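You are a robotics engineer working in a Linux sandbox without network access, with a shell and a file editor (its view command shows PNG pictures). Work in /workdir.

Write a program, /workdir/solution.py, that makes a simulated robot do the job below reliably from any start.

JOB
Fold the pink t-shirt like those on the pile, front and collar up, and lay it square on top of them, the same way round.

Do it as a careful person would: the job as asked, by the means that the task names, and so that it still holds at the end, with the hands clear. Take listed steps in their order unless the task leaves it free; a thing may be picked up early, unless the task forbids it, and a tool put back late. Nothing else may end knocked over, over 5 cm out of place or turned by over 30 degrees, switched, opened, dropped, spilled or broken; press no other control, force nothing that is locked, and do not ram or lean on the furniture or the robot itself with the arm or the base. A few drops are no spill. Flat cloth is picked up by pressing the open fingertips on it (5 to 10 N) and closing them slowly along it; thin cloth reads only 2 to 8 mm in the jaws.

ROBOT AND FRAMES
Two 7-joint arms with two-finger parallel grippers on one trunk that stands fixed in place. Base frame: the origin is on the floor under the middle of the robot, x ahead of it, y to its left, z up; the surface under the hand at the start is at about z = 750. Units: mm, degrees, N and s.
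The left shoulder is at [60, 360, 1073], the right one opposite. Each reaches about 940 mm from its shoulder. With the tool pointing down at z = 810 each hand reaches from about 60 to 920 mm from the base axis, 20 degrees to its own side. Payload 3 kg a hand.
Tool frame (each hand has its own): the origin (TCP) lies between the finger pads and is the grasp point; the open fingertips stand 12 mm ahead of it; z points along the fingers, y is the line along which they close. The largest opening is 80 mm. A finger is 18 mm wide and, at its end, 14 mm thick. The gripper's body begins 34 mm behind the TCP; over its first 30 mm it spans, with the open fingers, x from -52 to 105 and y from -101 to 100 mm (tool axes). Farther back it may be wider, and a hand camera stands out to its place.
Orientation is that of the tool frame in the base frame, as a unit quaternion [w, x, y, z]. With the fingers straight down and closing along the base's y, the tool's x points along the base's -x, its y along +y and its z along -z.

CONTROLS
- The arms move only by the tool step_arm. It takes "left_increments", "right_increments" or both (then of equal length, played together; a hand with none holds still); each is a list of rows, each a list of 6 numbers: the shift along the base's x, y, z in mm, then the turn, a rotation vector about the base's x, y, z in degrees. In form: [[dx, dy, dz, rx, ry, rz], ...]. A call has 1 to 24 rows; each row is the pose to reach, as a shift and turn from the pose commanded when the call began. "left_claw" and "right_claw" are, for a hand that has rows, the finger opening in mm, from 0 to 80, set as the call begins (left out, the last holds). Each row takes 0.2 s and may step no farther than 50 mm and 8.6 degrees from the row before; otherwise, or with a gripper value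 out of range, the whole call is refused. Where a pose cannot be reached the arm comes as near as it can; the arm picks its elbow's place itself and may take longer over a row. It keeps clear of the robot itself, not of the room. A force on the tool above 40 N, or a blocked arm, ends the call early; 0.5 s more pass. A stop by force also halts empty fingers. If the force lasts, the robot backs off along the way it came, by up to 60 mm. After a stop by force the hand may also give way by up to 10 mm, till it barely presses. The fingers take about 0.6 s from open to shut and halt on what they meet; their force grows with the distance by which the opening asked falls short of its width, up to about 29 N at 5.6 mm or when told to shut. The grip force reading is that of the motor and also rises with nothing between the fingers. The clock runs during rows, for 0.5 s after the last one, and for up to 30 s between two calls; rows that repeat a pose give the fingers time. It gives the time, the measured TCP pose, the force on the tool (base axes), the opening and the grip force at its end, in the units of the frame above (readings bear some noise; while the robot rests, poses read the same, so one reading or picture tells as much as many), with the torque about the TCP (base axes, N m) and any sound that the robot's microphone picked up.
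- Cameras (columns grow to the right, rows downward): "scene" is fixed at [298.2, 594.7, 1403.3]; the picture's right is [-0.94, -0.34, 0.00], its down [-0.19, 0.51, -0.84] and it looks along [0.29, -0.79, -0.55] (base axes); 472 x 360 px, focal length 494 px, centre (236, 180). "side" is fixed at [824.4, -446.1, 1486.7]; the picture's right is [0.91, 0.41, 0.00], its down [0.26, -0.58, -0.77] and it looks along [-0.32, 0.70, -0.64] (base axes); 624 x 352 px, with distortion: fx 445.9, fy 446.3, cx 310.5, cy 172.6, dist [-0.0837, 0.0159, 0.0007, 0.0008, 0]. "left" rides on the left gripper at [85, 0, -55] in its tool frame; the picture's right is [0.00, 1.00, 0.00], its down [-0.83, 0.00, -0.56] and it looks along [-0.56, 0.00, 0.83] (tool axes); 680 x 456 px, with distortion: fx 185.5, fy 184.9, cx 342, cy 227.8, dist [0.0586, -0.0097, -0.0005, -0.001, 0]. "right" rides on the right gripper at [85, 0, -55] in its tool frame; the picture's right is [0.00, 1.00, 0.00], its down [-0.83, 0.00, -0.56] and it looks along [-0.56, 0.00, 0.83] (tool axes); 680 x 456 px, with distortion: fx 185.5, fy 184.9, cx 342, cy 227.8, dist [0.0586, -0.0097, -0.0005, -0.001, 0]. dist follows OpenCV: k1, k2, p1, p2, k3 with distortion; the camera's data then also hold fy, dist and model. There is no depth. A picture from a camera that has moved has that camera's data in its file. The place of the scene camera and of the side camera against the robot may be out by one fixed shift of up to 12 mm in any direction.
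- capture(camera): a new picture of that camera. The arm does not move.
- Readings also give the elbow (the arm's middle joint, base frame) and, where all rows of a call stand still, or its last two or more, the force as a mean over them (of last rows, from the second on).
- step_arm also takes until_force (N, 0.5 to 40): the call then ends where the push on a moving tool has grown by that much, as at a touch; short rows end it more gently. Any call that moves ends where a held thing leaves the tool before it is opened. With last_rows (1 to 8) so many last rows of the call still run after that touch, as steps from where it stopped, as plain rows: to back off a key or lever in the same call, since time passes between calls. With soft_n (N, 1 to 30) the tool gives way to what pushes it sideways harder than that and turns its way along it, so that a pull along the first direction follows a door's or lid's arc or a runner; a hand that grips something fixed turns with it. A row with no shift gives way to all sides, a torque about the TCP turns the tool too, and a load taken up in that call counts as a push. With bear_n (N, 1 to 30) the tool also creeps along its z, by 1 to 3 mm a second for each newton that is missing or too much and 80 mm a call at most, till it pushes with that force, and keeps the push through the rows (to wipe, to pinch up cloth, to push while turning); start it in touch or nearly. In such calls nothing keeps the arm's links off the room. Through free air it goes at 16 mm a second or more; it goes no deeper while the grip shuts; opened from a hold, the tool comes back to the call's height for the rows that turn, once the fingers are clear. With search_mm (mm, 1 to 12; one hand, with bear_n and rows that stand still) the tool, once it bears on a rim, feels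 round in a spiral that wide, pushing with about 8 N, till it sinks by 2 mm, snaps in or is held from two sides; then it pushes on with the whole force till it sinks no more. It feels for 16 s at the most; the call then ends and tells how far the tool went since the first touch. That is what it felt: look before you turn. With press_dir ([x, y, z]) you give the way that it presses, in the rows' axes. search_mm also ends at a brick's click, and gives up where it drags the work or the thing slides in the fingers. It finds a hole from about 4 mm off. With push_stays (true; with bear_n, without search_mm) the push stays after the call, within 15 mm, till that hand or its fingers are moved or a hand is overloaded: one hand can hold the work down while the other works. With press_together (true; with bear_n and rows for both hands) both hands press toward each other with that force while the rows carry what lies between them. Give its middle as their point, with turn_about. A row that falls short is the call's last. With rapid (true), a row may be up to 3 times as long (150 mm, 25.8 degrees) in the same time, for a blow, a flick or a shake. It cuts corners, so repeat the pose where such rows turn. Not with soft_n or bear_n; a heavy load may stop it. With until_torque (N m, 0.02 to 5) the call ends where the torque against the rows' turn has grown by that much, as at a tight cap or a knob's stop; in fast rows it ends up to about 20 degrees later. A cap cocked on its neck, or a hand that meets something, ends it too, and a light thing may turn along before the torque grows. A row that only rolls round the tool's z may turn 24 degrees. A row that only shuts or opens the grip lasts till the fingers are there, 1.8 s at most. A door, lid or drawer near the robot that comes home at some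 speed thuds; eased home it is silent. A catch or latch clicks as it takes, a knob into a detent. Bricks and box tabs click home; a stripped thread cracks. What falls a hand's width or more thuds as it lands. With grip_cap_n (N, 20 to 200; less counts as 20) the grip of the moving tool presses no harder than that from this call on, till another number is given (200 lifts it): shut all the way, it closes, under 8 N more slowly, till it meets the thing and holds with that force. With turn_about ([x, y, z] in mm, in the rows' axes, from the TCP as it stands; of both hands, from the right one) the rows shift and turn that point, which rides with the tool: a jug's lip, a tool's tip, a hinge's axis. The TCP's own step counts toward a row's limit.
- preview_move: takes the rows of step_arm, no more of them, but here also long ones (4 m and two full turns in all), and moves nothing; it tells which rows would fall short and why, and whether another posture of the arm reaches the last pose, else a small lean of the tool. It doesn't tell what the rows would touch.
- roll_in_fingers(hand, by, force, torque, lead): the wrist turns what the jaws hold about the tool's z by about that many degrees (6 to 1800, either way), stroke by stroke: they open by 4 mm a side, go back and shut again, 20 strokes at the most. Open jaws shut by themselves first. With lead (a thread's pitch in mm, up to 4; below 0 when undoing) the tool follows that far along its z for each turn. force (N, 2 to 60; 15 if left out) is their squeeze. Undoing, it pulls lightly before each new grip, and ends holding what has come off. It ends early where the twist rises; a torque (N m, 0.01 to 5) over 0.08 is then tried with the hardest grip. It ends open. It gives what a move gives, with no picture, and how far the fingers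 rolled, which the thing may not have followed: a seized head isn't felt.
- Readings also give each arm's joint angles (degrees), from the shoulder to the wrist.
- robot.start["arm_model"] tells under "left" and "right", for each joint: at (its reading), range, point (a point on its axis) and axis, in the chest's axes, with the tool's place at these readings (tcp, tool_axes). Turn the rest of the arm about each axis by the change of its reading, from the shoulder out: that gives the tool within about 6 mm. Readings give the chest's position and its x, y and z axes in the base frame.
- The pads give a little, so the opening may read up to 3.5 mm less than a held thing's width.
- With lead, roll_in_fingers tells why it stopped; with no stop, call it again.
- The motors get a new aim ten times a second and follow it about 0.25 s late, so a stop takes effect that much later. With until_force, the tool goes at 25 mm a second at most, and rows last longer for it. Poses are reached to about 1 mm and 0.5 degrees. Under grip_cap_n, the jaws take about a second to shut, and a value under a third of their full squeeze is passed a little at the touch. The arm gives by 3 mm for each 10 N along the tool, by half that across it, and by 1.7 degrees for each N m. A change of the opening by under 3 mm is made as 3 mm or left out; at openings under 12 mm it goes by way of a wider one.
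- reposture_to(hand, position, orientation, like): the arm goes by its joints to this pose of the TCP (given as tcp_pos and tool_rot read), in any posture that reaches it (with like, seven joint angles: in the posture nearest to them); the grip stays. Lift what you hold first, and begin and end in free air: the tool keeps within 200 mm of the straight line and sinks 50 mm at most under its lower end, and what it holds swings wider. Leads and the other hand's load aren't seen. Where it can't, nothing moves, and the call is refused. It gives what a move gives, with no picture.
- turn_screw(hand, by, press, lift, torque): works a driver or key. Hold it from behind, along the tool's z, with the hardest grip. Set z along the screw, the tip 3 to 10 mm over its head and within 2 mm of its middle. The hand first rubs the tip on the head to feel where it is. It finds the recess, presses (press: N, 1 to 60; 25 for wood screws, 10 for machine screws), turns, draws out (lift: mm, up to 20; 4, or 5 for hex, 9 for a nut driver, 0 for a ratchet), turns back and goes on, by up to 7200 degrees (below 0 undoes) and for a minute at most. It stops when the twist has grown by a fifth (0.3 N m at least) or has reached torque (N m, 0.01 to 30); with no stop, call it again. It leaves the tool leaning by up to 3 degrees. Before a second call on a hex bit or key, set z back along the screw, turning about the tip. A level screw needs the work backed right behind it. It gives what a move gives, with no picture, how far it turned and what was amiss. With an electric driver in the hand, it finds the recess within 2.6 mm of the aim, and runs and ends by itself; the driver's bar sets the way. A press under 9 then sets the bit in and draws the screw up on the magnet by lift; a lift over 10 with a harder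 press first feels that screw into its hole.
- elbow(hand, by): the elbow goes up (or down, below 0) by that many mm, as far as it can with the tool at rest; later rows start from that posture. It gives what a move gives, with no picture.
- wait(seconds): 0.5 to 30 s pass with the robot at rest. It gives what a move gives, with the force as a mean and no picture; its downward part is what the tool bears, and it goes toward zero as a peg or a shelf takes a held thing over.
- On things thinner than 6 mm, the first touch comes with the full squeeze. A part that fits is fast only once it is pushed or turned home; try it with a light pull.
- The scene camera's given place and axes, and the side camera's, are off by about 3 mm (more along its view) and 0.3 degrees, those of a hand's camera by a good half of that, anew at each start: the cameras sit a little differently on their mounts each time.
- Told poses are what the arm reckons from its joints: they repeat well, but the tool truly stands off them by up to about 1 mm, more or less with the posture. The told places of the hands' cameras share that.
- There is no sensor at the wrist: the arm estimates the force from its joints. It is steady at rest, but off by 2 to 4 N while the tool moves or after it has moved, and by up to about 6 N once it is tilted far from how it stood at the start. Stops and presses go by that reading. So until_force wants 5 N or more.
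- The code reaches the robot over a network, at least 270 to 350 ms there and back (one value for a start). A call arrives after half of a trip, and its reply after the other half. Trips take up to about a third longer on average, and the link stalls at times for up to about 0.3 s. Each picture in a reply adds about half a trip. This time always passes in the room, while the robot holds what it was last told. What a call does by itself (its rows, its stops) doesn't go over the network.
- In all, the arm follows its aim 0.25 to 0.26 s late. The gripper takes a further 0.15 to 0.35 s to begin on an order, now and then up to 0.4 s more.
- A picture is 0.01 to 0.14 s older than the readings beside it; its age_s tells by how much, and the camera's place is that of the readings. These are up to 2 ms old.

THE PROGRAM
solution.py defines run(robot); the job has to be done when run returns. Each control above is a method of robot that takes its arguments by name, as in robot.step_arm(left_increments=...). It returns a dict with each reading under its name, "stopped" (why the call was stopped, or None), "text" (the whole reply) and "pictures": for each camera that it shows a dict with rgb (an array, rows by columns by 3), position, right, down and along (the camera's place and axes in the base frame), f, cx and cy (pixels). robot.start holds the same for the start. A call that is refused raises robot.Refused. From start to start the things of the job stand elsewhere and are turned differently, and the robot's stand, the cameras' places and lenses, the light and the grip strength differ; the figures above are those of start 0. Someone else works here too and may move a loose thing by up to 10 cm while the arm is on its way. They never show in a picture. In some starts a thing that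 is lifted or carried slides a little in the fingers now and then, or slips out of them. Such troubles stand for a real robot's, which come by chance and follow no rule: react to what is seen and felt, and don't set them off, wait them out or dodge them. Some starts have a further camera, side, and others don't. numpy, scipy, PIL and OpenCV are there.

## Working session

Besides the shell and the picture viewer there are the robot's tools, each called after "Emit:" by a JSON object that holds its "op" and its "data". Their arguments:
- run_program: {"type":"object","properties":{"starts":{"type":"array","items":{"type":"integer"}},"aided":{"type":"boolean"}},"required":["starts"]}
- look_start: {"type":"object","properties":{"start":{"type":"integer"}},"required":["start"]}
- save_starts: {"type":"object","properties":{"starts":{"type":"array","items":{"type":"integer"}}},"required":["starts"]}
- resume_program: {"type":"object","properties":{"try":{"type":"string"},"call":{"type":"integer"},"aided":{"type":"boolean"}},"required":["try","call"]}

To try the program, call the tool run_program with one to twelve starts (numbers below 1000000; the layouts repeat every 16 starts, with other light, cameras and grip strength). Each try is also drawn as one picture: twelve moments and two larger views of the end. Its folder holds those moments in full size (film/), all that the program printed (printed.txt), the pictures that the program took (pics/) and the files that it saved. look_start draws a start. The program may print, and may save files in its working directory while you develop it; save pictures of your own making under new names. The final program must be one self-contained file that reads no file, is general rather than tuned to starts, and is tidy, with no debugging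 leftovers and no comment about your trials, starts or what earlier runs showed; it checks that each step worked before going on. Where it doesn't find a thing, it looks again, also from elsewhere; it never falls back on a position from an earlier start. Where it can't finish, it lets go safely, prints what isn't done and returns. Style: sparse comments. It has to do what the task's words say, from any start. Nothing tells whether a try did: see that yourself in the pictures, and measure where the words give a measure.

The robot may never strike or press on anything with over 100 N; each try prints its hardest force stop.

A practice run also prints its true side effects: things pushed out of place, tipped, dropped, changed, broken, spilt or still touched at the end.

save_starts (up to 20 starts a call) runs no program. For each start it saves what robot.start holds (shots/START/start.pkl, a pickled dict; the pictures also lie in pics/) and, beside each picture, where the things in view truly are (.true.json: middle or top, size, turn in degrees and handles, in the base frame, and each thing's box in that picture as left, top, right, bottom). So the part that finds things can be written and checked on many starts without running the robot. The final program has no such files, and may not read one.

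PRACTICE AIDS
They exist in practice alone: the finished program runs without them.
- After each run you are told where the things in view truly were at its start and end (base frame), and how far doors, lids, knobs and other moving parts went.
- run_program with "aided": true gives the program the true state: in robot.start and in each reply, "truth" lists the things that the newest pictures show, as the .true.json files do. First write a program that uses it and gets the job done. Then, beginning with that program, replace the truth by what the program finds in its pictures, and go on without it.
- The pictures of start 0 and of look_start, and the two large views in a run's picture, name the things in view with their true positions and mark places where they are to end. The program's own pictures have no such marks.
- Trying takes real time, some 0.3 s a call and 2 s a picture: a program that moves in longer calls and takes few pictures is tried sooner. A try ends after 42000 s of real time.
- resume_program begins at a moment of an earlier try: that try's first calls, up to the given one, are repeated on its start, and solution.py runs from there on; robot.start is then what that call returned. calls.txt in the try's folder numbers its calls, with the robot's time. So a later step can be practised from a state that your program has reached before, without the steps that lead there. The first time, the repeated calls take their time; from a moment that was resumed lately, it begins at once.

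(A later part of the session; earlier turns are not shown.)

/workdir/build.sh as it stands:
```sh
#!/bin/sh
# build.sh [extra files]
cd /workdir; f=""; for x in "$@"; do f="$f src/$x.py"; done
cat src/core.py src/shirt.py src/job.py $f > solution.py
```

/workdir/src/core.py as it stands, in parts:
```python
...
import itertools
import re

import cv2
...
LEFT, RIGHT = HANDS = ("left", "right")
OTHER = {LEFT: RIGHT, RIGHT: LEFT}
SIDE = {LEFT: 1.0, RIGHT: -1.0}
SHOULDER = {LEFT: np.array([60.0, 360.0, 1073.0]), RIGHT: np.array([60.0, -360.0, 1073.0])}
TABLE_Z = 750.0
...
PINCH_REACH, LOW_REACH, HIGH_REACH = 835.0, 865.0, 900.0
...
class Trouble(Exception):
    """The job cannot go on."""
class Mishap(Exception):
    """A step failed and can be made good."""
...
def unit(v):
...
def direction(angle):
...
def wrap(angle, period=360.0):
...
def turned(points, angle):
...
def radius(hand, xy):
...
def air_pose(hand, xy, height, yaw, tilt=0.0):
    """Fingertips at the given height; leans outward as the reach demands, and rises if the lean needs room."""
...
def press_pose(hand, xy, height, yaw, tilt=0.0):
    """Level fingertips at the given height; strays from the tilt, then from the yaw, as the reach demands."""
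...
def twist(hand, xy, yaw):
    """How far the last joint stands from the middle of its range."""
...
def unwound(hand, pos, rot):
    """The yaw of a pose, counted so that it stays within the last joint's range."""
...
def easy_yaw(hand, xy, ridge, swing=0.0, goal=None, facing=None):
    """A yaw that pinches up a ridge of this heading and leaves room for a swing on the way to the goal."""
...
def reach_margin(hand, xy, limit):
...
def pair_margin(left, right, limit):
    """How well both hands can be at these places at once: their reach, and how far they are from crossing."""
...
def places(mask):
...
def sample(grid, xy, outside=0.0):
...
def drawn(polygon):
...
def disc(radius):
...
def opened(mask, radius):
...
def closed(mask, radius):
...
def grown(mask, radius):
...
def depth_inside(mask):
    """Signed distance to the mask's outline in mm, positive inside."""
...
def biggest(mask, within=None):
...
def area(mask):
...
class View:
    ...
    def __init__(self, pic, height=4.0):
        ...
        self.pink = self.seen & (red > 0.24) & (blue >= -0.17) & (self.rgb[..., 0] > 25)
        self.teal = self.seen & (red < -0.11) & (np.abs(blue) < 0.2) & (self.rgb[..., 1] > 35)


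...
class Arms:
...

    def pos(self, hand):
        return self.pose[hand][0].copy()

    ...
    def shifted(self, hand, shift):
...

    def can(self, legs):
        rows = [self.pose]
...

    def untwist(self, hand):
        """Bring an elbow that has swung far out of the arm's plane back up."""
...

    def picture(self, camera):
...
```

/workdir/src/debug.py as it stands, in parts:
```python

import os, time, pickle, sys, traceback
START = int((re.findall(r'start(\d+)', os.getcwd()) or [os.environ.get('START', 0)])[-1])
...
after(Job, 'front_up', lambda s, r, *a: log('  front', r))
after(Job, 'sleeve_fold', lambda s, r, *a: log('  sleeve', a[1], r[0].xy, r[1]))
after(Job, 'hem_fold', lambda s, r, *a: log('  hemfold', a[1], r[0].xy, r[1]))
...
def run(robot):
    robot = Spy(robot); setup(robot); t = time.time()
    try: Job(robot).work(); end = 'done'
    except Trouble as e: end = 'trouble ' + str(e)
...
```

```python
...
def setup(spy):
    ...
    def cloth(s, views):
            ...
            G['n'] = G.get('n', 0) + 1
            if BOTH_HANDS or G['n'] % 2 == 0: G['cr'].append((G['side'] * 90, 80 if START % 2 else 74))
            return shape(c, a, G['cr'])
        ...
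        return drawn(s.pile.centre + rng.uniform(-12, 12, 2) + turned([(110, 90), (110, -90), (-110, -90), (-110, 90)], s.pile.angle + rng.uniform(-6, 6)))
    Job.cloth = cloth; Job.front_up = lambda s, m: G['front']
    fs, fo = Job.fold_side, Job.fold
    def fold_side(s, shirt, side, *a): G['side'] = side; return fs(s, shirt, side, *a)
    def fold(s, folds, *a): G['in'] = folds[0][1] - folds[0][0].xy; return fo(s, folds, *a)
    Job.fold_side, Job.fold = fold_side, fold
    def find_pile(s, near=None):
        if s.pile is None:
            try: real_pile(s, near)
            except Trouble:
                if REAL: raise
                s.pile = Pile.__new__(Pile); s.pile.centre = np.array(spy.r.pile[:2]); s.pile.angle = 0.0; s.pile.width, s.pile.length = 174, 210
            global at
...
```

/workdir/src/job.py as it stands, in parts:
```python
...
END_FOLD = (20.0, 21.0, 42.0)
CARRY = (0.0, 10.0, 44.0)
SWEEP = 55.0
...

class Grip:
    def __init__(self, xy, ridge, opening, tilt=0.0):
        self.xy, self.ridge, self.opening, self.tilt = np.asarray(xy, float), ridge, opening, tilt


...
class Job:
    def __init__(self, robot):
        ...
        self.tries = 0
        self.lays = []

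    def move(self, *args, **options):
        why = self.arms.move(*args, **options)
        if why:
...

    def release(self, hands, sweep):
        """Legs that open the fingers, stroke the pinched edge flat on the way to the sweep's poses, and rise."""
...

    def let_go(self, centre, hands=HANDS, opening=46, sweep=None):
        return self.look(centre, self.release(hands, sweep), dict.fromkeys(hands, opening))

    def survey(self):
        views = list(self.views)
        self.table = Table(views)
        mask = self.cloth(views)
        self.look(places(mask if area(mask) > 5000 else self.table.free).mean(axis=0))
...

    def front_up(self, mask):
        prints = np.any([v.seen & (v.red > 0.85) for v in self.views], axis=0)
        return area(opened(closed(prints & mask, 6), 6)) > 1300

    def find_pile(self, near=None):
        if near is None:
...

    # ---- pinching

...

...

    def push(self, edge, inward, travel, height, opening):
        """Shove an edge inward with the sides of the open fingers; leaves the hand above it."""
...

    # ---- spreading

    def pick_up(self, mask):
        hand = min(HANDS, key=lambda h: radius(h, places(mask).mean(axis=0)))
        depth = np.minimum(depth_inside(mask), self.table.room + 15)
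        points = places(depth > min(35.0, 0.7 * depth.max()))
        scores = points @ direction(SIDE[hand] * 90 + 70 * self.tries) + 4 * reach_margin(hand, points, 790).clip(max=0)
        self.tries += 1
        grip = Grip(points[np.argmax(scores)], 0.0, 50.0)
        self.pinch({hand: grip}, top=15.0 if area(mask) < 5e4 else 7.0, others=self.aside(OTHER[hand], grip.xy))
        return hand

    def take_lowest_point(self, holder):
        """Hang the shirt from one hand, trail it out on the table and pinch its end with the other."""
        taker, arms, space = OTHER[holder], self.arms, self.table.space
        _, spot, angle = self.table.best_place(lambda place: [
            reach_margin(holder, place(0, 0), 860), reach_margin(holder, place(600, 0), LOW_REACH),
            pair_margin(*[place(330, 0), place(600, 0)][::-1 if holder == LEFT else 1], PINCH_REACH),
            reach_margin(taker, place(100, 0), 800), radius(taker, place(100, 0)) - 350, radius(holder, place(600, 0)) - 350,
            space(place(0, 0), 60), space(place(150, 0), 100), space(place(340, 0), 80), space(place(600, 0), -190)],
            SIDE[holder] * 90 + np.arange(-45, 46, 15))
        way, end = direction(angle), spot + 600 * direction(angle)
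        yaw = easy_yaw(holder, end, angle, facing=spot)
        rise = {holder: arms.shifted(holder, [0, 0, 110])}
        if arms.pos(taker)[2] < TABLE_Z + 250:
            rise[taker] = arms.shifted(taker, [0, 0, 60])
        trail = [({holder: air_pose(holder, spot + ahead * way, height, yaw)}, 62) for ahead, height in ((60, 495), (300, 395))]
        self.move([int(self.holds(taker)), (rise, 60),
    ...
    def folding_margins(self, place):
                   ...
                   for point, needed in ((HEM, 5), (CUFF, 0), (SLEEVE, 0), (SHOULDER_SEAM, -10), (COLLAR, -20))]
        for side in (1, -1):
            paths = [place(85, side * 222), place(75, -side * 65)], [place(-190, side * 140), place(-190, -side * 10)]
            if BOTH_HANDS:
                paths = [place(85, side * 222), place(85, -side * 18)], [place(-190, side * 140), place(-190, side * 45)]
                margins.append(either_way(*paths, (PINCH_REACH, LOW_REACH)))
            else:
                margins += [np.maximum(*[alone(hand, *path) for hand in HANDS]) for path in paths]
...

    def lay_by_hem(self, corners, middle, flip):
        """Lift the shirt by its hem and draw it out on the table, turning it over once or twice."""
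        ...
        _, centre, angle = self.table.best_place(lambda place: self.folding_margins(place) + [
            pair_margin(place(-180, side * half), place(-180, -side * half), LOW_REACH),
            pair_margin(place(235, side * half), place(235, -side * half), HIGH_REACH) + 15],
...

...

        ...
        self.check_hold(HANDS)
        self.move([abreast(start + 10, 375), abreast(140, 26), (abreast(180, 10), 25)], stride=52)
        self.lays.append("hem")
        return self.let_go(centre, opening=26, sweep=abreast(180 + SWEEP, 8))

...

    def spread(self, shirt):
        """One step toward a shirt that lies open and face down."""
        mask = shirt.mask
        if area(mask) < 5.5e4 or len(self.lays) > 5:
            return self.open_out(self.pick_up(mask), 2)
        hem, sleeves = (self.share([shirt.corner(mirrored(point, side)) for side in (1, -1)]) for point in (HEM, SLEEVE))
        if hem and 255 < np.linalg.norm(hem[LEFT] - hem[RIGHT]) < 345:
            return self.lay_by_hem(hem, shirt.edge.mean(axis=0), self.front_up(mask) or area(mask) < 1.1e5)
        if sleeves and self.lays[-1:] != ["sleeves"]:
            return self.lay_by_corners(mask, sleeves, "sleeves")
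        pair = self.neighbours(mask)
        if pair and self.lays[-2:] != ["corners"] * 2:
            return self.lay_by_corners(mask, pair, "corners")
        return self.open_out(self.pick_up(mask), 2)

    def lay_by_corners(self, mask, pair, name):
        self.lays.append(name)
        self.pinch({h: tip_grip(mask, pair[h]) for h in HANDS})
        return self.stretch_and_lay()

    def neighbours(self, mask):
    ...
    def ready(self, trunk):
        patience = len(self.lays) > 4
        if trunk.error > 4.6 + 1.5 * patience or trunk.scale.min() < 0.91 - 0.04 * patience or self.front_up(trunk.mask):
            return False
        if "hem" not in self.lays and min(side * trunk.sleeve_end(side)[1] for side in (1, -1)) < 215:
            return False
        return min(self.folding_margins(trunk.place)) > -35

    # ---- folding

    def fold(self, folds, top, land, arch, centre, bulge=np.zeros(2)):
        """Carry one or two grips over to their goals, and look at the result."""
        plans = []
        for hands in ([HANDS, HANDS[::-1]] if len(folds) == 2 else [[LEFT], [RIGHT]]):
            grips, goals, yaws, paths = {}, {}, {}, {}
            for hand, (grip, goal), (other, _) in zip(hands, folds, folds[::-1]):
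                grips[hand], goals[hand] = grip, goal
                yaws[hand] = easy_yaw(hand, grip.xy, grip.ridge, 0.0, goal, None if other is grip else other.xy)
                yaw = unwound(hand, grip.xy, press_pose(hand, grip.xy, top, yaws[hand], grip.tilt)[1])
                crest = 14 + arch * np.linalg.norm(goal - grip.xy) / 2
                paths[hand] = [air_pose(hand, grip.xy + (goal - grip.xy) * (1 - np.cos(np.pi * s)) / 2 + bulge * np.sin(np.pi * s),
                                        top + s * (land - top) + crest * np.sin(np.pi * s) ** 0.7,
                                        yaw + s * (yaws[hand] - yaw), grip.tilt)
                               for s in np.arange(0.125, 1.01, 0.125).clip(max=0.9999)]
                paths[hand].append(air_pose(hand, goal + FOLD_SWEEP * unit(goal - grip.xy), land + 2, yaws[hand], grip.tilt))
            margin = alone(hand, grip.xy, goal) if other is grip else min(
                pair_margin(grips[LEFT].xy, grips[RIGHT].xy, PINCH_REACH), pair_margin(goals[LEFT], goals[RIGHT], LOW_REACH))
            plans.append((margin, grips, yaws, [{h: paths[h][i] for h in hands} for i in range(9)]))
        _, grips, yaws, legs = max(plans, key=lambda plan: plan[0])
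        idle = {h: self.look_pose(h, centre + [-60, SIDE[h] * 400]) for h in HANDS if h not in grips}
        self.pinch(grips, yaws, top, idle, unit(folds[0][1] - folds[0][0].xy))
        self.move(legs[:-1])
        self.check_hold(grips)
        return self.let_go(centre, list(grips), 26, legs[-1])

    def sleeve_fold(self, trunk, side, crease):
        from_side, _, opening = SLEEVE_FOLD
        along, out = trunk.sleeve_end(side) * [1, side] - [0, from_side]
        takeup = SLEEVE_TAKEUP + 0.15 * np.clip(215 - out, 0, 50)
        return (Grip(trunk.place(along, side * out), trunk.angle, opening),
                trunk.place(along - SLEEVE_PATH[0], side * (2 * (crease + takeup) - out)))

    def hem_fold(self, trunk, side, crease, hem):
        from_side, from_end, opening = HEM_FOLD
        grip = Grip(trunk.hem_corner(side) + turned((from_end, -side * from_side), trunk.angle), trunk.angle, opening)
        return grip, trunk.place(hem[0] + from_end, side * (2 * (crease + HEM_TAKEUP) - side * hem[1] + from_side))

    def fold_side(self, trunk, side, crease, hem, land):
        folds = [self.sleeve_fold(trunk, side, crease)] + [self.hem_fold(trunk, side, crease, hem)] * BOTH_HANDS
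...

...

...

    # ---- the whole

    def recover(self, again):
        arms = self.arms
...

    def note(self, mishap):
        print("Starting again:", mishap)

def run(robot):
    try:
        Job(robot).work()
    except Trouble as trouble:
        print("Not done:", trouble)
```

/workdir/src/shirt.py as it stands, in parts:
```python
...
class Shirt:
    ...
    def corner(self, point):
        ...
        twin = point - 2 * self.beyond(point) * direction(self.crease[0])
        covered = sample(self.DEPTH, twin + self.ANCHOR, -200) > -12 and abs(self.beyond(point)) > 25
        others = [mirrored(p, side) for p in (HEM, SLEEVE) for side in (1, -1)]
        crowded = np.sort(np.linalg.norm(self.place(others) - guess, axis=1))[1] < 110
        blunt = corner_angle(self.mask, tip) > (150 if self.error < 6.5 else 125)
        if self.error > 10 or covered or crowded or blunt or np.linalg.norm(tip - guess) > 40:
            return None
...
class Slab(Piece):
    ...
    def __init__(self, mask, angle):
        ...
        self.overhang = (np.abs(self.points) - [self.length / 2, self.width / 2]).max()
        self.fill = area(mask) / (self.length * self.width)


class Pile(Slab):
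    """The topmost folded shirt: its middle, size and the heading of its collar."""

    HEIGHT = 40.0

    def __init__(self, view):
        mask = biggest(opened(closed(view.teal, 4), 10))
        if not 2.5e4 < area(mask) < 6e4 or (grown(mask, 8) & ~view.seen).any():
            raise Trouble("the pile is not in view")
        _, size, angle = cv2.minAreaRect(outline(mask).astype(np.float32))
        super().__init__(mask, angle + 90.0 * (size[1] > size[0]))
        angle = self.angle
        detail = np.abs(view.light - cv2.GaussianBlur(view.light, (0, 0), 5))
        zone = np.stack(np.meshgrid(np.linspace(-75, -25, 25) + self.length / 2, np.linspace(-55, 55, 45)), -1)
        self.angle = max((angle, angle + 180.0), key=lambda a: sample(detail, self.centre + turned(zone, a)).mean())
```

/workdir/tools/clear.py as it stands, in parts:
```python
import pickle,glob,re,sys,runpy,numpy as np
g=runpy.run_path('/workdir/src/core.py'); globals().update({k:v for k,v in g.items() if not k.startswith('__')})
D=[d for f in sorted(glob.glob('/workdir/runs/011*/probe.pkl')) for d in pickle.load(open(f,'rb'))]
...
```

```bash
cd /workdir && python - <<'E'
s=open('src/job.py').read()
def rep(old,new,count=1):
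    global s
    assert old in s, old
    s=s.replace(old,new,count)
def cut(a,b,new=''):
    global s
    i=s.index(a); j=s.index(b,i); s=s[:i]+new+s[j:]

cut('CARRY = (0.0','\n\nclass Grip','''CARRY = (0.0, 20.0, 58.0)
SWEEP = 55.0
SLEEVE_PATH, CUFF_SHIFT, DRAW = (12.0, 0.0, 0.25), 0.0, 70.0
SLEEVE_TAKEUP, HEM_TAKEUP, HALF_TAKEUP = 10.0, 3.0, 12.0
PATIENCE = 900.0
''')
rep('''        self.lays = []

    def move(''','''        self.lays = []
        self.tangled = False

    def move(''')
cut('    def release(self','    def survey(','''    def let_go(self, centre, hands=HANDS, opening=46, sweep=None):
        """Open the fingers, stroke the pinched edge flat on the way to the sweep's poses, rise and look."""
        ends = sweep or {h: self.arms.pose[h] for h in hands}
        rise = {h: (pos + [0, 0, 70], rot) for h, (pos, rot) in ends.items()}
        return self.look(centre, [1, *[(sweep, 20)] * bool(sweep), (rise, 35)], dict.fromkeys(hands, opening))

''')
cut('    def find_pile(','    # ---- pinching','''    def find_shirt(self):
        middle = places(self.table.free).mean(axis=0)
        for centre in (middle, (middle + self.pile.centre) / 2, middle + [0, 200]):
            mask = self.look(centre)
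            if area(mask) > 8000:
                return mask
        raise Trouble("the pink t-shirt is not in view")

    def view_from_above(self, xy, height, before=(), opening=None):
        hand = min(HANDS, key=lambda h: radius(h, xy))
        self.move([*before, {hand: self.look_pose(hand, xy + [50, 0], 330)}], opening and {hand: opening}, 130)
        return View(self.arms.picture(hand), height)

    def find_pile(self):
        views = self.views
        for shift in ((0, -400), (150, -600), (200, -250), (0, 300)):
            teal = biggest(opened(np.any([v.teal for v in views], axis=0) & grown(self.table.top, 60), 10))
            near = places(teal).mean(axis=0) if area(teal) > 4000 else self.spot + shift
            views = [self.view_from_above(near, Pile.HEIGHT)]
            pile = Pile.seen_in(views[0])
            if pile:
                self.pile = pile
                return
        raise Trouble("the pile is not in view")

''')
cut('    def push(self','    def take_lowest_point','''    # ---- spreading

    def pick_up(self, mask):
        """Pinch the shirt anywhere, on the table if it can be had there, else on the pile."""
        over_pile = depth_inside(self.pile.mask)
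        depth = np.min([depth_inside(mask), self.table.room + 15, -over_pile - 20], axis=0)
        top = 15.0 if area(mask) < 5e4 else 7.0
        if depth.max() < 14:
            depth, top = np.minimum(depth_inside(mask), over_pile - 10), Pile.HEIGHT + 14
        if depth.max() < 5:
            raise Trouble("the pink t-shirt lies where it cannot be picked up")
        points = places(depth > min(35.0, 0.7 * depth.max()))
        hand = min(HANDS, key=lambda h: radius(h, points.mean(axis=0)))
        scores = points @ direction(SIDE[hand] * 90 + 70 * self.tries) + 4 * reach_margin(hand, points, 790).clip(max=0)
        self.tries += 1
        grip = Grip(points[np.argmax(scores)], 0.0, 50.0)
        others = self.aside(OTHER[hand], grip.xy if top < Pile.HEIGHT else self.spot)
        self.pinch({hand: grip}, top=top, others=others)
        if top > Pile.HEIGHT:
            self.move([{hand: air_pose(hand, grip.xy, 420, self.arms.yaw(hand))}])
        return hand

''')
rep('''        self.lays = []
        for _ in range(regrips):''','''        self.lays, self.tangled = [], False
        for _ in range(regrips):''')
cut('        for side in (1, -1):\n            paths =','    def lay_by_hem','''        for side in (1, -1):
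            for path in ([place(85, side * 222), place(75, -side * 55)], [place(-195, side * 140), place(-195, side * 40)]):
                margins.append(np.maximum(*[alone(hand, *path) for hand in HANDS]))
        return margins + [either_way(*[[place(-195, y), place(180, y)] for y in (80, -80)], (PINCH_REACH - 10, LOW_REACH))]

''')
rep('''place(-180, side * half), place(-180, -side * half)''','''place(-170, side * half), place(-170, -side * half)''')
rep('''abreast(140, 26), (abreast(180, 10), 25)]''','''abreast(128, 26), (abreast(168, 10), 25)]''')
rep('''sweep=abreast(180 + SWEEP, 8))''','''sweep=abreast(168 + SWEEP, 8))''')
cut('    def spread(self','    def lay_by_corners','''    def spread(self, shirt):
        """One step toward a shirt that lies open and face down."""
        mask = shirt.mask
        if self.tangled or area(mask) < 5.5e4 or len(self.lays) > 5:
            return self.open_out(self.pick_up(mask), 2)
        hems, sleeves = ([shirt.corner(mirrored(point, side)) for side in (1, -1)] for point in (HEM, SLEEVE))
        hem = self.share(hems)
        if hem and 255 < np.linalg.norm(hem[LEFT] - hem[RIGHT]) < 345:
            return self.lay_by_hem(hem, shirt.edge.mean(axis=0), self.front_up(mask) or area(mask) < 1.1e5)
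        pairs = [("sleeves", self.share(sleeves))]
        if shirt.error < 8 and area(mask) < 1e5:
            pairs += [("diagonal", self.share([hems[i], sleeves[1 - i]])) for i in (0, 1)]
        else:
            pairs.append(("corners", self.neighbours(mask)))
        for name, pair in pairs:
            if pair and self.lays[-1:] != [name]:
                return self.lay_by_corners(mask, pair, name)
        return self.open_out(self.pick_up(mask), 2)

''')
rep('''        patience = len(self.lays) > 4
        if trunk.error > 4.6 + 1.5 * patience or trunk.scale.min() < 0.91 - 0.04 * patience or self.front_up(trunk.mask):
            return False
        if "hem" not in self.lays and min(side * trunk.sleeve_end(side)[1] for side in (1, -1)) < 215:
            return False
''','''        if self.tangled or trunk.error > 4.8 or trunk.scale.min() < 0.92 or self.front_up(trunk.mask):
            return False
        if min(side * trunk.sleeve_end(side)[1] for side in (1, -1)) < (175 if "hem" in self.lays else 215):
            return False
''')
cut('    # ---- folding','    # ---- the whole','''    # ---- folding

    def fold(self, folds, top, land, arch, sweep, centre, bulge=np.zeros(2)):
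        """Carry one or two grips from where their cloth belongs over to their goals, and look at the result."""
        plans = []
        for hands in ([HANDS, HANDS[::-1]] if len(folds) == 2 else [[LEFT], [RIGHT]]):
            grips, goals, yaws, paths = {}, {}, {}, {}
            for hand, (grip, start, goal), (other, _, _) in zip(hands, folds, folds[::-1]):
                grips[hand], goals[hand] = grip, goal
                yaws[hand] = easy_yaw(hand, grip.xy, grip.ridge, 0.0, goal, None if other is grip else other.xy)
                yaw = unwound(hand, grip.xy, press_pose(hand, grip.xy, top, yaws[hand], grip.tilt)[1])
                crest = 14 + arch * np.linalg.norm(goal - start) / 2
                paths[hand] = [air_pose(hand, start + (goal - start) * (1 - np.cos(np.pi * s)) / 2 + bulge * np.sin(np.pi * s),
                                        top + s * (land - top) + crest * np.sin(np.pi * s) ** 0.7,
                                        yaw + s * (yaws[hand] - yaw), grip.tilt)
                               for s in np.arange(0.125, 1.01, 0.125).clip(max=0.9999)]
                paths[hand].append(air_pose(hand, goal + sweep * unit(goal - start), land + 2, yaws[hand], grip.tilt))
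            margin = alone(hand, grip.xy, goal) if other is grip else min(
                pair_margin(grips[LEFT].xy, grips[RIGHT].xy, PINCH_REACH), pair_margin(goals[LEFT], goals[RIGHT], LOW_REACH))
            plans.append((margin, grips, yaws, [{h: paths[h][i] for h in hands} for i in range(9)]))
        margin, grips, yaws, legs = max(plans, key=lambda plan: plan[0])
        if margin < -30:
            raise Mishap("the fold is out of reach")
        idle = {h: self.look_pose(h, centre + [-60, SIDE[h] * 400]) for h in HANDS if h not in grips}
        self.pinch(grips, yaws, top, idle, unit(folds[0][2] - folds[0][1]))
        self.move([(legs[0], 25), *legs[1:-1]])
        self.check_hold(grips)
        return self.let_go(centre, list(grips), 26, legs[-1])

    def sleeve_fold(self, trunk, side, crease):
        """A sleeve that trails toward the collar is first drawn out to where it belongs."""
        from_side, _, opening = SLEEVE_FOLD
        along, out = trunk.sleeve_end(side) * [1, side]
        trailing = max(along - SLEEVE[0], 0.0)
        if trailing < 10 and CUFF_SHIFT:
            along -= CUFF_SHIFT
            out = side * trunk.side(side, along, 4)
        grip = Grip(trunk.place(along, side * (out - from_side)), trunk.angle, opening)
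        along, out = along - trailing, max(out, min(out + 1.1 * trailing, SLEEVE[1] - 5)) - from_side
        return grip, trunk.place(along, side * out), trunk.place(along - SLEEVE_PATH[0], side * (2 * (crease + SLEEVE_TAKEUP) - out))

    def hem_fold(self, trunk, side, crease, hem):
        from_side, from_end, opening = HEM_FOLD
        grip = Grip(trunk.hem_corner(side) + turned((from_end, -side * from_side), trunk.angle), trunk.angle, opening)
        return grip, grip.xy, trunk.place(hem[0] + from_end, side * (2 * (crease + HEM_TAKEUP) - side * hem[1] + from_side))

    def fold_side(self, trunk, side, crease, hem, land):
        """The sleeve, drawn low across the back, turns the whole side over; a hem that stays behind follows."""
        trunk.see(self.fold([self.sleeve_fold(trunk, side, crease)], 3.0, land, SLEEVE_PATH[2], 35.0, trunk.centre,
                            -SLEEVE_PATH[1] * direction(trunk.angle)))
        if side * trunk.side(side, 85, 55) > crease + 30:
            raise Mishap("the sleeve did not stay folded")
        if side * trunk.side(side, -160, 50) > crease + 36:
            trunk.see(self.fold([self.hem_fold(trunk, side, crease, hem)], 3.0, 20.0, 0.7, 1.0, trunk.centre))

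    def fold_sides(self, trunk):
        first = min((1, -1), key=lambda side: side * trunk.sleeve_end(side)[1])
        hems = {side: (trunk.end(-1, side * 110), side * HEM[1] * trunk.scale[1]) for side in (1, -1)}
        for side, land in ((first, 16.0), (-first, 24.0)):
            self.fold_side(trunk, side, self.pile.size[1] / 2, hems[side], land)
        strip = Slab(trunk.mask, trunk.angle)
        if strip.length < 385 or abs(strip.width - self.pile.size[1]) > 28 or strip.fill < 0.9:
            raise Mishap("the sides are not folded straight")
        return strip

    def fold_half(self, strip):
        """Fold the hem over toward the collar; the packet's length runs from the crease to the collar."""
        from_side, from_end, opening = END_FOLD
        crease = strip.length / 2 - self.pile.size[0] + 6 - HALF_TAKEUP
        left, right = (strip.side(side, 28 - strip.length / 2) for side in (1, -1))
        half = max((left - right) / 2 - from_side, 58.0)
        if left - right < 136:
            raise Mishap("the hem is bunched")
        folds = []
        for across in (half, -half):
            along = strip.end(-1, (left + right) / 2 + 0.85 * across) + from_end
            grip = Grip(strip.place(along, (left + right) / 2 + across), strip.angle + 90, opening, 16.0)
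            folds.append((grip, grip.xy, strip.place(2 * crease - along, across)))
        packet = Slab(self.fold(folds, 6.0, 36.0, 0.4, 35.0, strip.place(crease + 100, 0)), strip.angle)
        if np.abs(packet.size - self.pile.size).max() > 32 or packet.overhang > 28 or packet.fill < 0.85:
            raise Mishap("the hem is not folded square")
        return packet

    # ---- stacking

    def stack(self, packet):
        """Lift the packet by its crease, cuffs included, and draw it onto the pile collar first, which turns it face up."""
        pile, (_, from_end, opening) = self.pile, CARRY
        ahead, way = direction(packet.angle), direction(pile.angle)
        middle = np.mean([packet.side(side, 35 - packet.length / 2) for side in (1, -1)])
        grip = Grip(packet.place(packet.end(-1) + from_end, middle), packet.angle + 90, opening)
        hang = packet.length - from_end - 10
        goal = pile.centre + (packet.length / 2 - hang) * way
        hand = min(HANDS, key=lambda h: max(radius(h, goal + hang * way), radius(h, grip.xy)))

        def strain(plan):
            yaw, swing = plan
            return abs(swing) / 20 + max(twist(hand, grip.xy, yaw), twist(hand, goal, yaw + swing))

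        yaw, swing = min(((wrap(grip.ridge, 180.0) + a, wrap(pile.angle - packet.angle + 180) + b)
                          for a in (-180, 0, 180) for b in (-360, 0, 360)), key=strain)
        self.pinch({hand: grip}, {hand: yaw}, 10.0, self.aside(OTHER[hand], grip.xy), ahead)
        top = Pile.HEIGHT + hang + 20
        start, end = grip.xy + 0.7 * hang * ahead, goal + (hang + DRAW) * way
        self.move([({hand: air_pose(hand, grip.xy + 15 * ahead, 50, yaw)}, 25), ({hand: air_pose(hand, start, top + 20, yaw)}, 45)]
                  + [({hand: air_pose(hand, start + s * (end - start), top + 20, yaw + s * swing)}, 45)
                     for s in np.arange(1, 11) / 10 if s == 1 or abs(swing) > 30] + [3], stride=60)
        self.check_hold([hand])
        self.move([{hand: air_pose(hand, end, top - 10, yaw + swing)},
                   {hand: air_pose(hand, goal + 30 * way, Pile.HEIGHT + 34, yaw + swing)},
                   ({hand: air_pose(hand, goal, Pile.HEIGHT + 20, yaw + swing)}, 15)], stride=36)
        self.move([1, ({hand: self.arms.shifted(hand, [0, 0, 70])}, 35)], {hand: 44})

    def flaws(self):
        """What keeps the shirt on the pile from being neatly folded and square on it."""
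        pile, view = self.pile, self.view_from_above(self.pile.centre, Pile.HEIGHT + 14)
        self.views = [view]
        packet = Slab(self.cloth(self.views), pile.angle)
        corners = turned(packet.corners() - pile.centre, -pile.angle)
        bare = turned(places(opened(view.teal & grown(packet.mask, 60), 4)) - packet.centre, -packet.angle)
        checks = {
            "its size differs from the pile's": np.abs(packet.size - pile.size).max() < 22,
            "it is not square on the pile": np.abs(np.abs(corners) - pile.size / 2).max() < 24
                                            and (np.abs(bare) - packet.size / 2).max(initial=0) < 22,
            "a part of it sticks out": packet.overhang < 13 and packet.fill > 0.88,
            "it is not smooth": packet.furrows(view) < 0.17,
            "its front is not up": self.front_up(packet.mask)}
        return [flaw for flaw, sound in checks.items() if not sound]

''')
cut('    def recover(self','    def note(self','''    def set_down(self):
        """Lower whatever the hands hold, open them and take them up and apart."""
        arms = self.arms
        for hand in HANDS:
            if self.holds(hand) and arms.pos(hand)[2] > TABLE_Z + 130:
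                arms.move([{hand: air_pose(hand, arms.pos(hand)[:2], 110, arms.yaw(hand))}])
        arms.move([1, {h: arms.shifted(h, [0, 0, 40]) for h in HANDS}], dict.fromkeys(HANDS, 46))
        for hand in HANDS:
            away = unit(arms.pos(hand)[:2] - arms.pos(OTHER[hand])[:2]) + unit(SHOULDER[hand][:2] + [400, 0] - arms.pos(hand)[:2])
            arms.move([{hand: arms.shifted(hand, [*(50 * away), 70])}])

    def recover(self, again):
        arms = self.arms
        holders = [h for h in HANDS if self.holds(h) and arms.pos(h)[2] > TABLE_Z + 100]
        if holders and not again:
            return self.open_out(holders[0], 1)
        if any(arms.pos(h)[2] < TABLE_Z + 250 or self.holds(h) for h in HANDS) or again:
            self.set_down()
        return self.look(self.spot)

    def work(self):
        mask, mishaps = self.survey(), 0
        self.find_pile()
        while mishaps < 6:
            try:
                if mask is None:
                    mask = self.recover(mishaps > 1)
                if area(mask) < 8000:
                    mask = self.find_shirt()
                shirt = Shirt(mask)
                trunk = Trunk(shirt)
                if self.ready(trunk):
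                    self.tangled = True
                    packet = self.fold_half(self.fold_sides(trunk))
                    self.find_pile()
                    self.stack(packet)
                    flaws = self.flaws()
                    if not flaws:
                        return
                    if self.arms.time > PATIENCE:
                        raise Trouble("the pink t-shirt lies on the pile, but " + " and ".join(flaws))
                    self.note(" and ".join(flaws))
                    mask = self.cloth(self.views)
                elif self.arms.time > 1.4 * PATIENCE:
                    raise Trouble("the pink t-shirt could not be spread out for folding")
                else:
                    mask = self.spread(shirt)
                mishaps = 0
            except Mishap as mishap:
                self.note(mishap)
                mask, mishaps = None, mishaps + 1
        raise Trouble("the arms cannot get at the pink t-shirt")

''')
s=s[:s.index('def run(robot)')]+'''def run(robot):
    job = Job(robot)
    try:
        job.work()
    except (Trouble, Mishap, robot.Refused) as trouble:
        print("Not done:", trouble)
        job.set_down()
'''
open('src/job.py','w').write(s)

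s=open('src/shirt.py').read()
rep('''-200) > -12 and abs''','''-200) > 4 and abs''')
rep('''axis=1))[1] < 110''','''axis=1))[1] < 66''')
rep('''(150 if self.error < 6.5 else 125)''','''(150 if self.error < 7.5 else 125)''')
rep('''if self.error > 10 or''','''if self.error > 9.5 or''')
rep('''        self.fill = area(mask) / (self.length * self.width)
''','''        self.fill = area(mask) / (self.length * self.width)
        self.size = np.array([self.length, self.width])

    def corners(self):
        return self.centre + turned(self.size / 2 * [(1, 1), (1, -1), (-1, -1), (-1, 1)], self.angle)

    def furrows(self, view):
        """How dark the valleys in the middle of the top are, leaving out the print and the collar."""
        shade = cv2.GaussianBlur(np.log(view.rgb[..., 0] + 4.0), (0, 0), 1.0)
        zone = np.stack(np.meshgrid(np.linspace(20, self.length - 60, 80) - self.length / 2, np.linspace(-55, 55, 56)), -1)
        zone = self.centre + turned(zone.reshape(-1, 2), self.angle)
        zone = zone[sample(grown(closed(view.printed, 8), 6), zone) < 0.1]
        return np.percentile(sample(cv2.morphologyEx(shade, cv2.MORPH_BLACKHAT, disc(20)), zone), 90)
''')
cut('    HEIGHT = 40.0','        _, size, angle =','''    HEIGHT = 40.0
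    ROUNDING = 15.0

    @classmethod
    def seen_in(cls, view):
        mask = biggest(opened(closed(view.teal, 4), 10))
        if 2.5e4 < area(mask) < 6e4 and not (grown(mask, 8) & ~view.seen).any():
            return cls(view, mask)
        return None

    def __init__(self, view, mask):
''')
s+='''        self.size = self.size + self.ROUNDING
        self.centre = self.place(3.0, 0.0)
'''
open('src/shirt.py','w').write(s)

s=open('src/core.py').read()
cut('    def can(self','    def untwist')
rep('import re\n','')
rep('''        self.teal = ''','''        self.printed = self.seen & (red > 0.85)
        self.teal = ''')
rep('''    def pos(self, hand):''','''    @property
    def time(self):
        return self.last["t"]

    def pos(self, hand):''')
open('src/core.py','w').write(s)
s=open('src/job.py').read()
rep('''np.any([v.seen & (v.red > 0.85) for v in self.views], axis=0)''','''np.any([v.printed for v in self.views], axis=0)''')
open('src/job.py','w').write(s)
E
sed -i 's/^import os, time/import re, os, time/; /Job, .push/d' src/debug.py
sed -i "s/r\[0\].xy, r\[1\]))/r[0].xy, r[1], r[2]))/" src/debug.py
cat >> src/debug.py <<'E'
after(Job, 'flaws', lambda s, r, *a: log('  FLAWS', r))
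after(Slab, 'furrows', lambda s, r, *a: log('  furrows', r * 100))
after(Job, 'lay_by_corners', lambda s, r, *a: log('  laid', a[2]))
E
python tools/replay.py 016 121:22 127:21 112:61 125:41 122:49 122:23 112:25 113:23 125:23 124:23 114:30 122:58| awk '/err/{printf "\n%s",$0;next} /margin/{printf " M%s",$2;next} {printf " %s:%s", $1, ($0~/ ok /)?"ok":"--"}'
```

```text
121:22 err 4.0 area 78 crease [224.  14.] scale [1.01 0.95] hem:ok hem:-- slv:ok slv:ok M108.0
127:21 err 4.2 area 93 crease [224.  41.] scale [1.03 1.02] hem:ok hem:-- slv:ok slv:ok M28.0
112:61 err 5.1 area 78 crease [318. -15.] scale [0.93 1.05] hem:-- hem:ok slv:ok slv:ok M98.0
125:41 err 6.0 area 97 crease [227.  62.] scale [0.99 0.99] hem:ok hem:-- slv:ok slv:ok M50.0
122:49 err 6.7 area 98 crease [-2. 74.] scale [1.03 0.97] hem:ok hem:ok M141.0 slv:ok slv:ok M67.0
122:23 err 9.9 area 66 crease [219. -21.] scale [0.93 0.95] hem:-- hem:-- slv:-- slv:--
112:25 err 6.6 area 74 crease [48. -0.] scale [1.   0.95] hem:ok hem:-- slv:-- slv:ok
113:23 err 6.1 area 78 crease [133.  -2.] scale [1.02 0.97] hem:-- hem:ok slv:ok slv:--
125:23 err 6.6 area 76 crease [311.   1.] scale [1.03 0.94] hem:-- hem:ok slv:ok slv:--
124:23 err 8.1 area 64 crease [266.   5.] scale [1.01 0.86] hem:-- hem:-- slv:-- slv:--
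114:30 err 9.5 area 92 crease [357.  77.] scale [1.01 0.91] hem:ok hem:ok M-194.0 slv:ok slv:ok M22.0
122:58 err 5.2 area 103 crease [-5. 94.] scale [1.03 0.95] hem:ok hem:ok M-198.0 slv:ok slv:ok M15.0
```

```bash
cd /workdir && python - <<'E'
s=open('src/job.py').read()
def rep(old,new,count=1):
    global s
    assert old in s, old
    s=s.replace(old,new,count)
def cut(a,b,new=''):
    global s
    i=s.index(a); j=s.index(b,i); s=s[:i]+new+s[j:]
cut('    def view_from_above(','    # ---- pinching','''    def view_from_above(self, xy, height):
        hand = min(HANDS, key=lambda h: radius(h, xy))
        self.move([{hand: self.look_pose(hand, xy + [50, 0], 330)}], stride=130)
        return View(self.arms.picture(hand), height)

    def teal_spot(self, views):
        teal = biggest(opened(np.any([v.teal for v in views], axis=0) & grown(self.table.top, 60), 10))
        return places(teal).mean(axis=0) if area(teal) > 4000 else None

    def find_pile(self):
        near = self.pile.centre if self.pile else self.teal_spot(self.views)
        for shift in ((0, -400), (150, -600), (200, -250), (0, 300)):
            view = self.view_from_above(self.spot + shift if near is None else near, Pile.HEIGHT)
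            pile, near = Pile.seen_in(view), self.teal_spot([view])
            if pile:
                self.pile = pile
                return
        raise Trouble("the pile is not in view")

''')
rep('if self.tangled or trunk.error > 4.8','if trunk.error > 4.8')
rep('if self.ready(trunk):','if mishaps < 2 and self.ready(trunk):')
open('src/job.py','w').write(s)
s=open('src/ghost.py').read()
rep("if BOTH_HANDS or G['n'] % 2 == 0: G['cr'].append((G['side'] * 90, 80 if START % 2 else 74))","G['cr'].append((G['side'] * 90, 88))")
rep("G['in'] = folds[0][1] - folds[0][0].xy","G['in'] = folds[0][2] - folds[0][0].xy")
rep("def find_pile(s, near=None)","def find_pile(s)")
rep("real_pile(s, near)","real_pile(s)")
rep("s.pile.width, s.pile.length = 174, 210","s.pile.size = np.array([221., 186]); s.pile.mask = drawn(s.pile.centre + [(105, 86), (105, -86), (-105, -86), (-105, 86)])")
rep("    Job.cloth = cloth;","    Slab.furrows = lambda s, v: G.setdefault('fu', [0.0, 0.3][:1 + START // 32]).pop()\n    Job.cloth = cloth;")
rep("Job.front_up = lambda s, m: G['front']","Job.front_up = lambda s, m: G['front'] or any(f.name == 'flaws' for f in traceback.extract_stack())")
open('src/ghost.py','w').write(s)
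E
cat > src/var1.py <<'E'

def variant():
    global CARRY, SLEEVE_PATH, CUFF_SHIFT, DRAW
    k = [0, 1, 2, 5, 6, 9, 12, 13, 15, 7, 10, 11, 3, 14, 4, 8].index(START % 16) % 12
    SLEEVE_PATH, CUFF_SHIFT = [((12, 0, 0.25), 0), ((0, 15, 0.25), 0), ((6, 0, 0.25), 28), ((-8, 30, 0.3), 0)][k % 4]
    CARRY = [(0, 14, 48), (0, 21, 60), (0, 27, 72)][[0, 1, 0, 2, 1, 2, 1, 1, 2, 0, 2, 1][k]]
    log('VARIANT', SLEEVE_PATH, CUFF_SHIFT, CARRY, DRAW)
E
cat > src/real1.py <<'E'

def setup(spy):
    variant(); spy.cap = 300
    def peek(w, opening, prev):
        return ['right'] if w == 'stack' and prev == 'stack' and not opening and spy.last['right_tcp_pos'][0] > spy.job.pile.centre[0] else []
    spy.peek = peek
    old = Job.flaws
    def flaws(s):
        r = old(s)
        if r and spy.t > 190: raise Cap()
        return r
    Job.flaws = flaws
E
sed -i 's/try: Job(robot).work(); end/try: robot.job = Job(robot); robot.job.work(); end/' src/debug.py
./build.sh debug var1 ghost && for n in 0 1 7 13 22 47; do python tools/dry.py $n > /tmp/dry.txt; grep -E "SLACK|MISHAP|WHY|done|crash|trouble|Error|FLAWS" /tmp/dry.txt | uniq -c | head -8; done; tail -50 /tmp/dry.txt | cut -c1-150
```

```text
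      1   FLAWS []
      1 done
      1 done 102 5
      1   FLAWS []
      1 done
      1 done 101 4
      1   FLAWS []
      1 done
      1 done 102 5
      1   FLAWS []
      1 done
      1 done 102 4
      1   FLAWS []
      1 done
      1 done 101 3
      1   FLAWS ['it is not smooth']
      1   MISHAP it is not smooth
      1   SLACK ('right', array([ 680., -700., 1292.]), -33)
      1   FLAWS []
      1 done
      1 done 200 6
#64 press<pinch t=126.3 +3.0 8r 0s r [645,-88,762] f[0,0,0] g42.0 j3=0 
#65 pinch<take_lowest_point t=127.3 +1.0 1r 0s r [645,-88,762] f[0,0,0] g3.0 j3=0 
  place 53.9 [810,-240] 10
#66 stretch_and_lay<open_out t=129.8 +2.4 8r 0s l [436,-135,1152] f[0,0,0] g3.0 j3=6 | r [495,-466,1152] f[0,0,0] g3.0 j3=0 
#67 stretch_and_lay<open_out t=131.6 +1.8 5r 0s l [432,-113,1152] f[0,0,0] g3.0 j3=6 | r [498,-488,1152] f[0,0,0] g3.0 j3=0 
  place 1.5 [850,-190] 10
#68 stretch_and_lay<open_out t=135.7 +4.1 16r 0s l [818,-28,777] f[0,0,0] g3.0 j3=6 | r [876,-350,778] f[0,0,0] g3.0 j3=0 
#69 look<let_go t=138.1 +2.4 8r 0s l [678,-42,1162] f[0,0,0] g46.0 j3=6 | r [680,-403,1162] f[0,0,0] g46.0 j3=0 
#71 cap right [[615,-240,753],[673,-219,752],[692,-290,751],[641,-104,751]] neck [719,-196,752] open 0.22 top 815.0
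  SHIRT err 0.4 [766.9,-204.6] 14.0 scale [99.8,99.6] crease [360,89.6] area 101.9
  TRUNK err 10.5 [720.5,-215.9] 13.9 scale [76.5,101.1]
  place 1.9 [620,-180] 205
#72 press<pinch t=142.0 +3.8 10r 0s l [553,-109,762] f[0,0,0] g38.0 j3=6 | r [622,-389,762] f[0,0,0] g38.0 j3=0 
#73 pinch<lay_by_hem t=143.0 +1.1 1r 0s l [553,-109,762] f[0,0,0] g3.0 j3=6 | r [622,-389,762] f[0,0,0] g3.0 j3=0 
#74 lay_by_hem<spread t=146.3 +3.2 12r 0s l [309,-164,1172] f[0,0,0] g3.0 j3=6 | r [433,-429,1172] f[0,0,0] g3.0 j3=0 
#75 lay_by_hem<spread t=149.9 +3.7 14r 0s l [710,23,772] f[0,0,0] g3.0 j3=6 | r [834,-241,772] f[0,0,0] g3.0 j3=0 
#76 look<let_go t=153.2 +3.2 12r 0s l [637,0,1162] f[0,0,0] g26.0 j3=6 | r [637,-360,1162] f[0,0,0] g26.0 j3=0 
#78 cap right [[615,-240,753],[673,-219,752],[692,-290,751],[641,-104,751]] neck [719,-196,752] open 0.22 top 815.0
  SHIRT err 0.5 [619.9,-180.1] 205.0 scale [99.6,99.6] crease [0,400] area 137.7
  TRUNK err 0.3 [619.9,-180.1] 205.0 scale [99.6,99.6]
  sleeve -1 [447.2,-15.2] [447.2,-15.2] [558.6,-225.6]
#79 press<pinch t=156.6 +3.4 8r 0s l [562,220,1162] f[0,0,0] g26.0 j3=6 | r [447,-15,762] f[0,0,0] g38.0 j3=0 
#80 pinch<fold t=157.7 +1.1 1r 0s r [447,-15,762] f[0,0,0] g3.0 j3=0 
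#81 fold<fold t=160.3 +2.7 9r 0s r [559,-226,778] f[0,0,0] g3.0 j3=0 
#82 look<let_go t=162.8 +2.4 8r 0s l [637,0,1162] f[0,0,0] g26.0 j3=6 | r [637,-360,1162] f[0,0,0] g26.0 j3=0 
#84 cap right [[615,-240,753],[673,-219,752],[692,-290,751],[641,-104,751]] neck [719,-196,752] open 0.22 top 815.0
  sleeve 1 [635.1,-420.1] [635.1,-420.1] [544.2,-196.7]
#85 press<pinch t=166.0 +3.2 7r 0s l [562,220,1162] f[0,0,0] g26.0 j3=6 | r [635,-420,762] f[0,0,0] g38.0 j3=0 
#86 pinch<fold t=167.1 +1.1 1r 0s r [635,-420,762] f[0,0,0] g3.0 j3=0 
#87 fold<fold t=169.8 +2.7 9r 0s r [544,-197,786] f[0,0,0] g3.0 j3=0 
#88 look<let_go t=172.2 +2.4 8r 0s l [637,0,1162] f[0,0,0] g26.0 j3=6 | r [637,-360,1162] f[0,0,0] g26.0 j3=0 
#90 cap right [[615,-240,753],[673,-219,752],[692,-290,751],[641,-104,751]] neck [719,-196,752] open 0.22 top 815.0
  SLAB [624.1,-178.1] angle 205.0 LxW 399.9 177.5 over 5.5 fill 99.9
#91 press<pinch t=176.0 +3.8 10r 0s l [755,-38,767] f[0,0,0] g42.0 j3=6 | r [815,-168,767] f[0,0,0] g42.0 j3=0 
#92 pinch<fold t=177.1 +1.1 1r 0s l [755,-38,767] f[0,0,0] g3.0 j3=6 | r [815,-168,767] f[0,0,0] g3.0 j3=0 
#93 fold<fold t=180.5 +3.4 13r 0s l [482,-165,798] f[0,0,0] g3.0 j3=6 | r [542,-295,798] f[0,0,0] g3.0 j3=0 
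#94 look<let_go t=183.6 +3.1 11r 0s l [575,-29,1162] f[0,0,0] g26.0 j3=6 | r [575,-389,1162] f[0,0,0] g26.0 j3=0 
#96 cap right [[615,-240,753],[673,-219,752],[692,-290,751],[641,-104,751]] neck [719,-196,752] open 0.22 top 815.0
  SLAB [538.2,-218] angle 205.0 LxW 214.6 177.5 over 3.5 fill 98.5
#97 press<pinch t=187.4 +3.8 10r 0s l [573,195,1162] f[0,0,0] g26.0 j3=6 | r [610,-185,770] f[0,0,0] g72.0 j3=0 
#98 pinch<stack t=188.5 +1.1 1r 0s r [610,-185,770] f[0,0,0] g3.0 j3=0 
#99 stack t=193.9 +5.4 23r 0s r [804,-656,1020] f[0,0,0] g3.0 j3=0 
#100 stack t=197.2 +3.2 12r 0s r [557,-666,822] f[0,0,0] g3.0 j3=0 
#101 stack t=198.6 +1.4 3r 0s r [557,-666,892] f[0,0,0] g44.0 j3=0 
#102 view_from_above<flaws t=200.5 +1.8 5r 0s r [680,-663,1092] f[0,0,0] g44.0 j3=0 
#103 cap right [[615,-240,753],[673,-219,752],[692,-290,751],[641,-104,751]] neck [719,-196,752] open 0.22 top 815.0
  SLAB [620,-653.9] angle 1.9 LxW 222.3 182.1 over 0.6 fill 100.0
  FLAWS []
done
done 200 6
```

```bash
cd /workdir && python - <<'E'
s=open('src/job.py').read()
old=s[s.index("        rise = {holder: arms.shifted(holder, [0, 0, 110])}"):s.index("        trail = [")]
s=s.replace(old,"        rise = {h: arms.shifted(h, [0, 0, 110 if h == holder else 60]) for h in HANDS if arms.pos(h)[2] < TABLE_Z + 250}\n")
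open('src/job.py','w').write(s)
E
./build.sh debug var1 ghost && for n in 47 34; do python tools/dry.py $n > /tmp/dry.txt; grep -E "SLACK|MISHAP|WHY|done|crash|trouble|Error|FLAWS" /tmp/dry.txt | uniq -c | head -8; done; ./build.sh debug var1 real1; python - <<'E'
# the stack check on the saved pictures
import sys,pickle,re; sys.path.insert(0,'/workdir/tools')
from replay import *
for s,p,n in ((113,96,103),(114,88,95),(117,70,77),(118,73,81),(119,68,76),(121,89,96),(122,102,111),(123,61,68),(124,95,102),(127,83,90)):
    j=job('016',str(s)); L=lambda k:pickle.load(open('runs/016_start%d/cap%03d_right.pkl'%(s,k),'rb'))[0]
    j.pile=Pile.seen_in(View(L(p),40)); j.view_from_above=lambda xy,h:View(L(n),h); print(s,j.pile.size.round(),j.pile.centre.round(),j.flaws())
E
```

```text
      1   FLAWS ['it is not smooth']
      1   MISHAP it is not smooth
      1   FLAWS []
      1 done
      1 done 199 6
      1   FLAWS ['it is not smooth']
      1   MISHAP it is not smooth
      1   FLAWS []
      1 done
      1 done 202 7
113 [221. 185.] [ 638. -412.] ['a part of it sticks out', 'it is not smooth']
114 [221. 186.] [ 537. -666.] ['a part of it sticks out', 'it is not smooth']
117 [222. 188.] [ 538. -712.] ['it is not square on the pile']
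118 [222. 185.] [ 587. -612.] []
119 [222. 186.] [ 536. -616.] ['it is not square on the pile', 'a part of it sticks out', 'it is not smooth']
121 [220. 185.] [ 587. -663.] []
122 [221. 185.] [ 489. -616.] ['it is not square on the pile']
123 [221. 187.] [ 488. -615.] []
124 [222. 186.] [ 540. -414.] ['it is not smooth']
127 [221. 187.] [ 638. -667.] ['it is not square on the pile']
```

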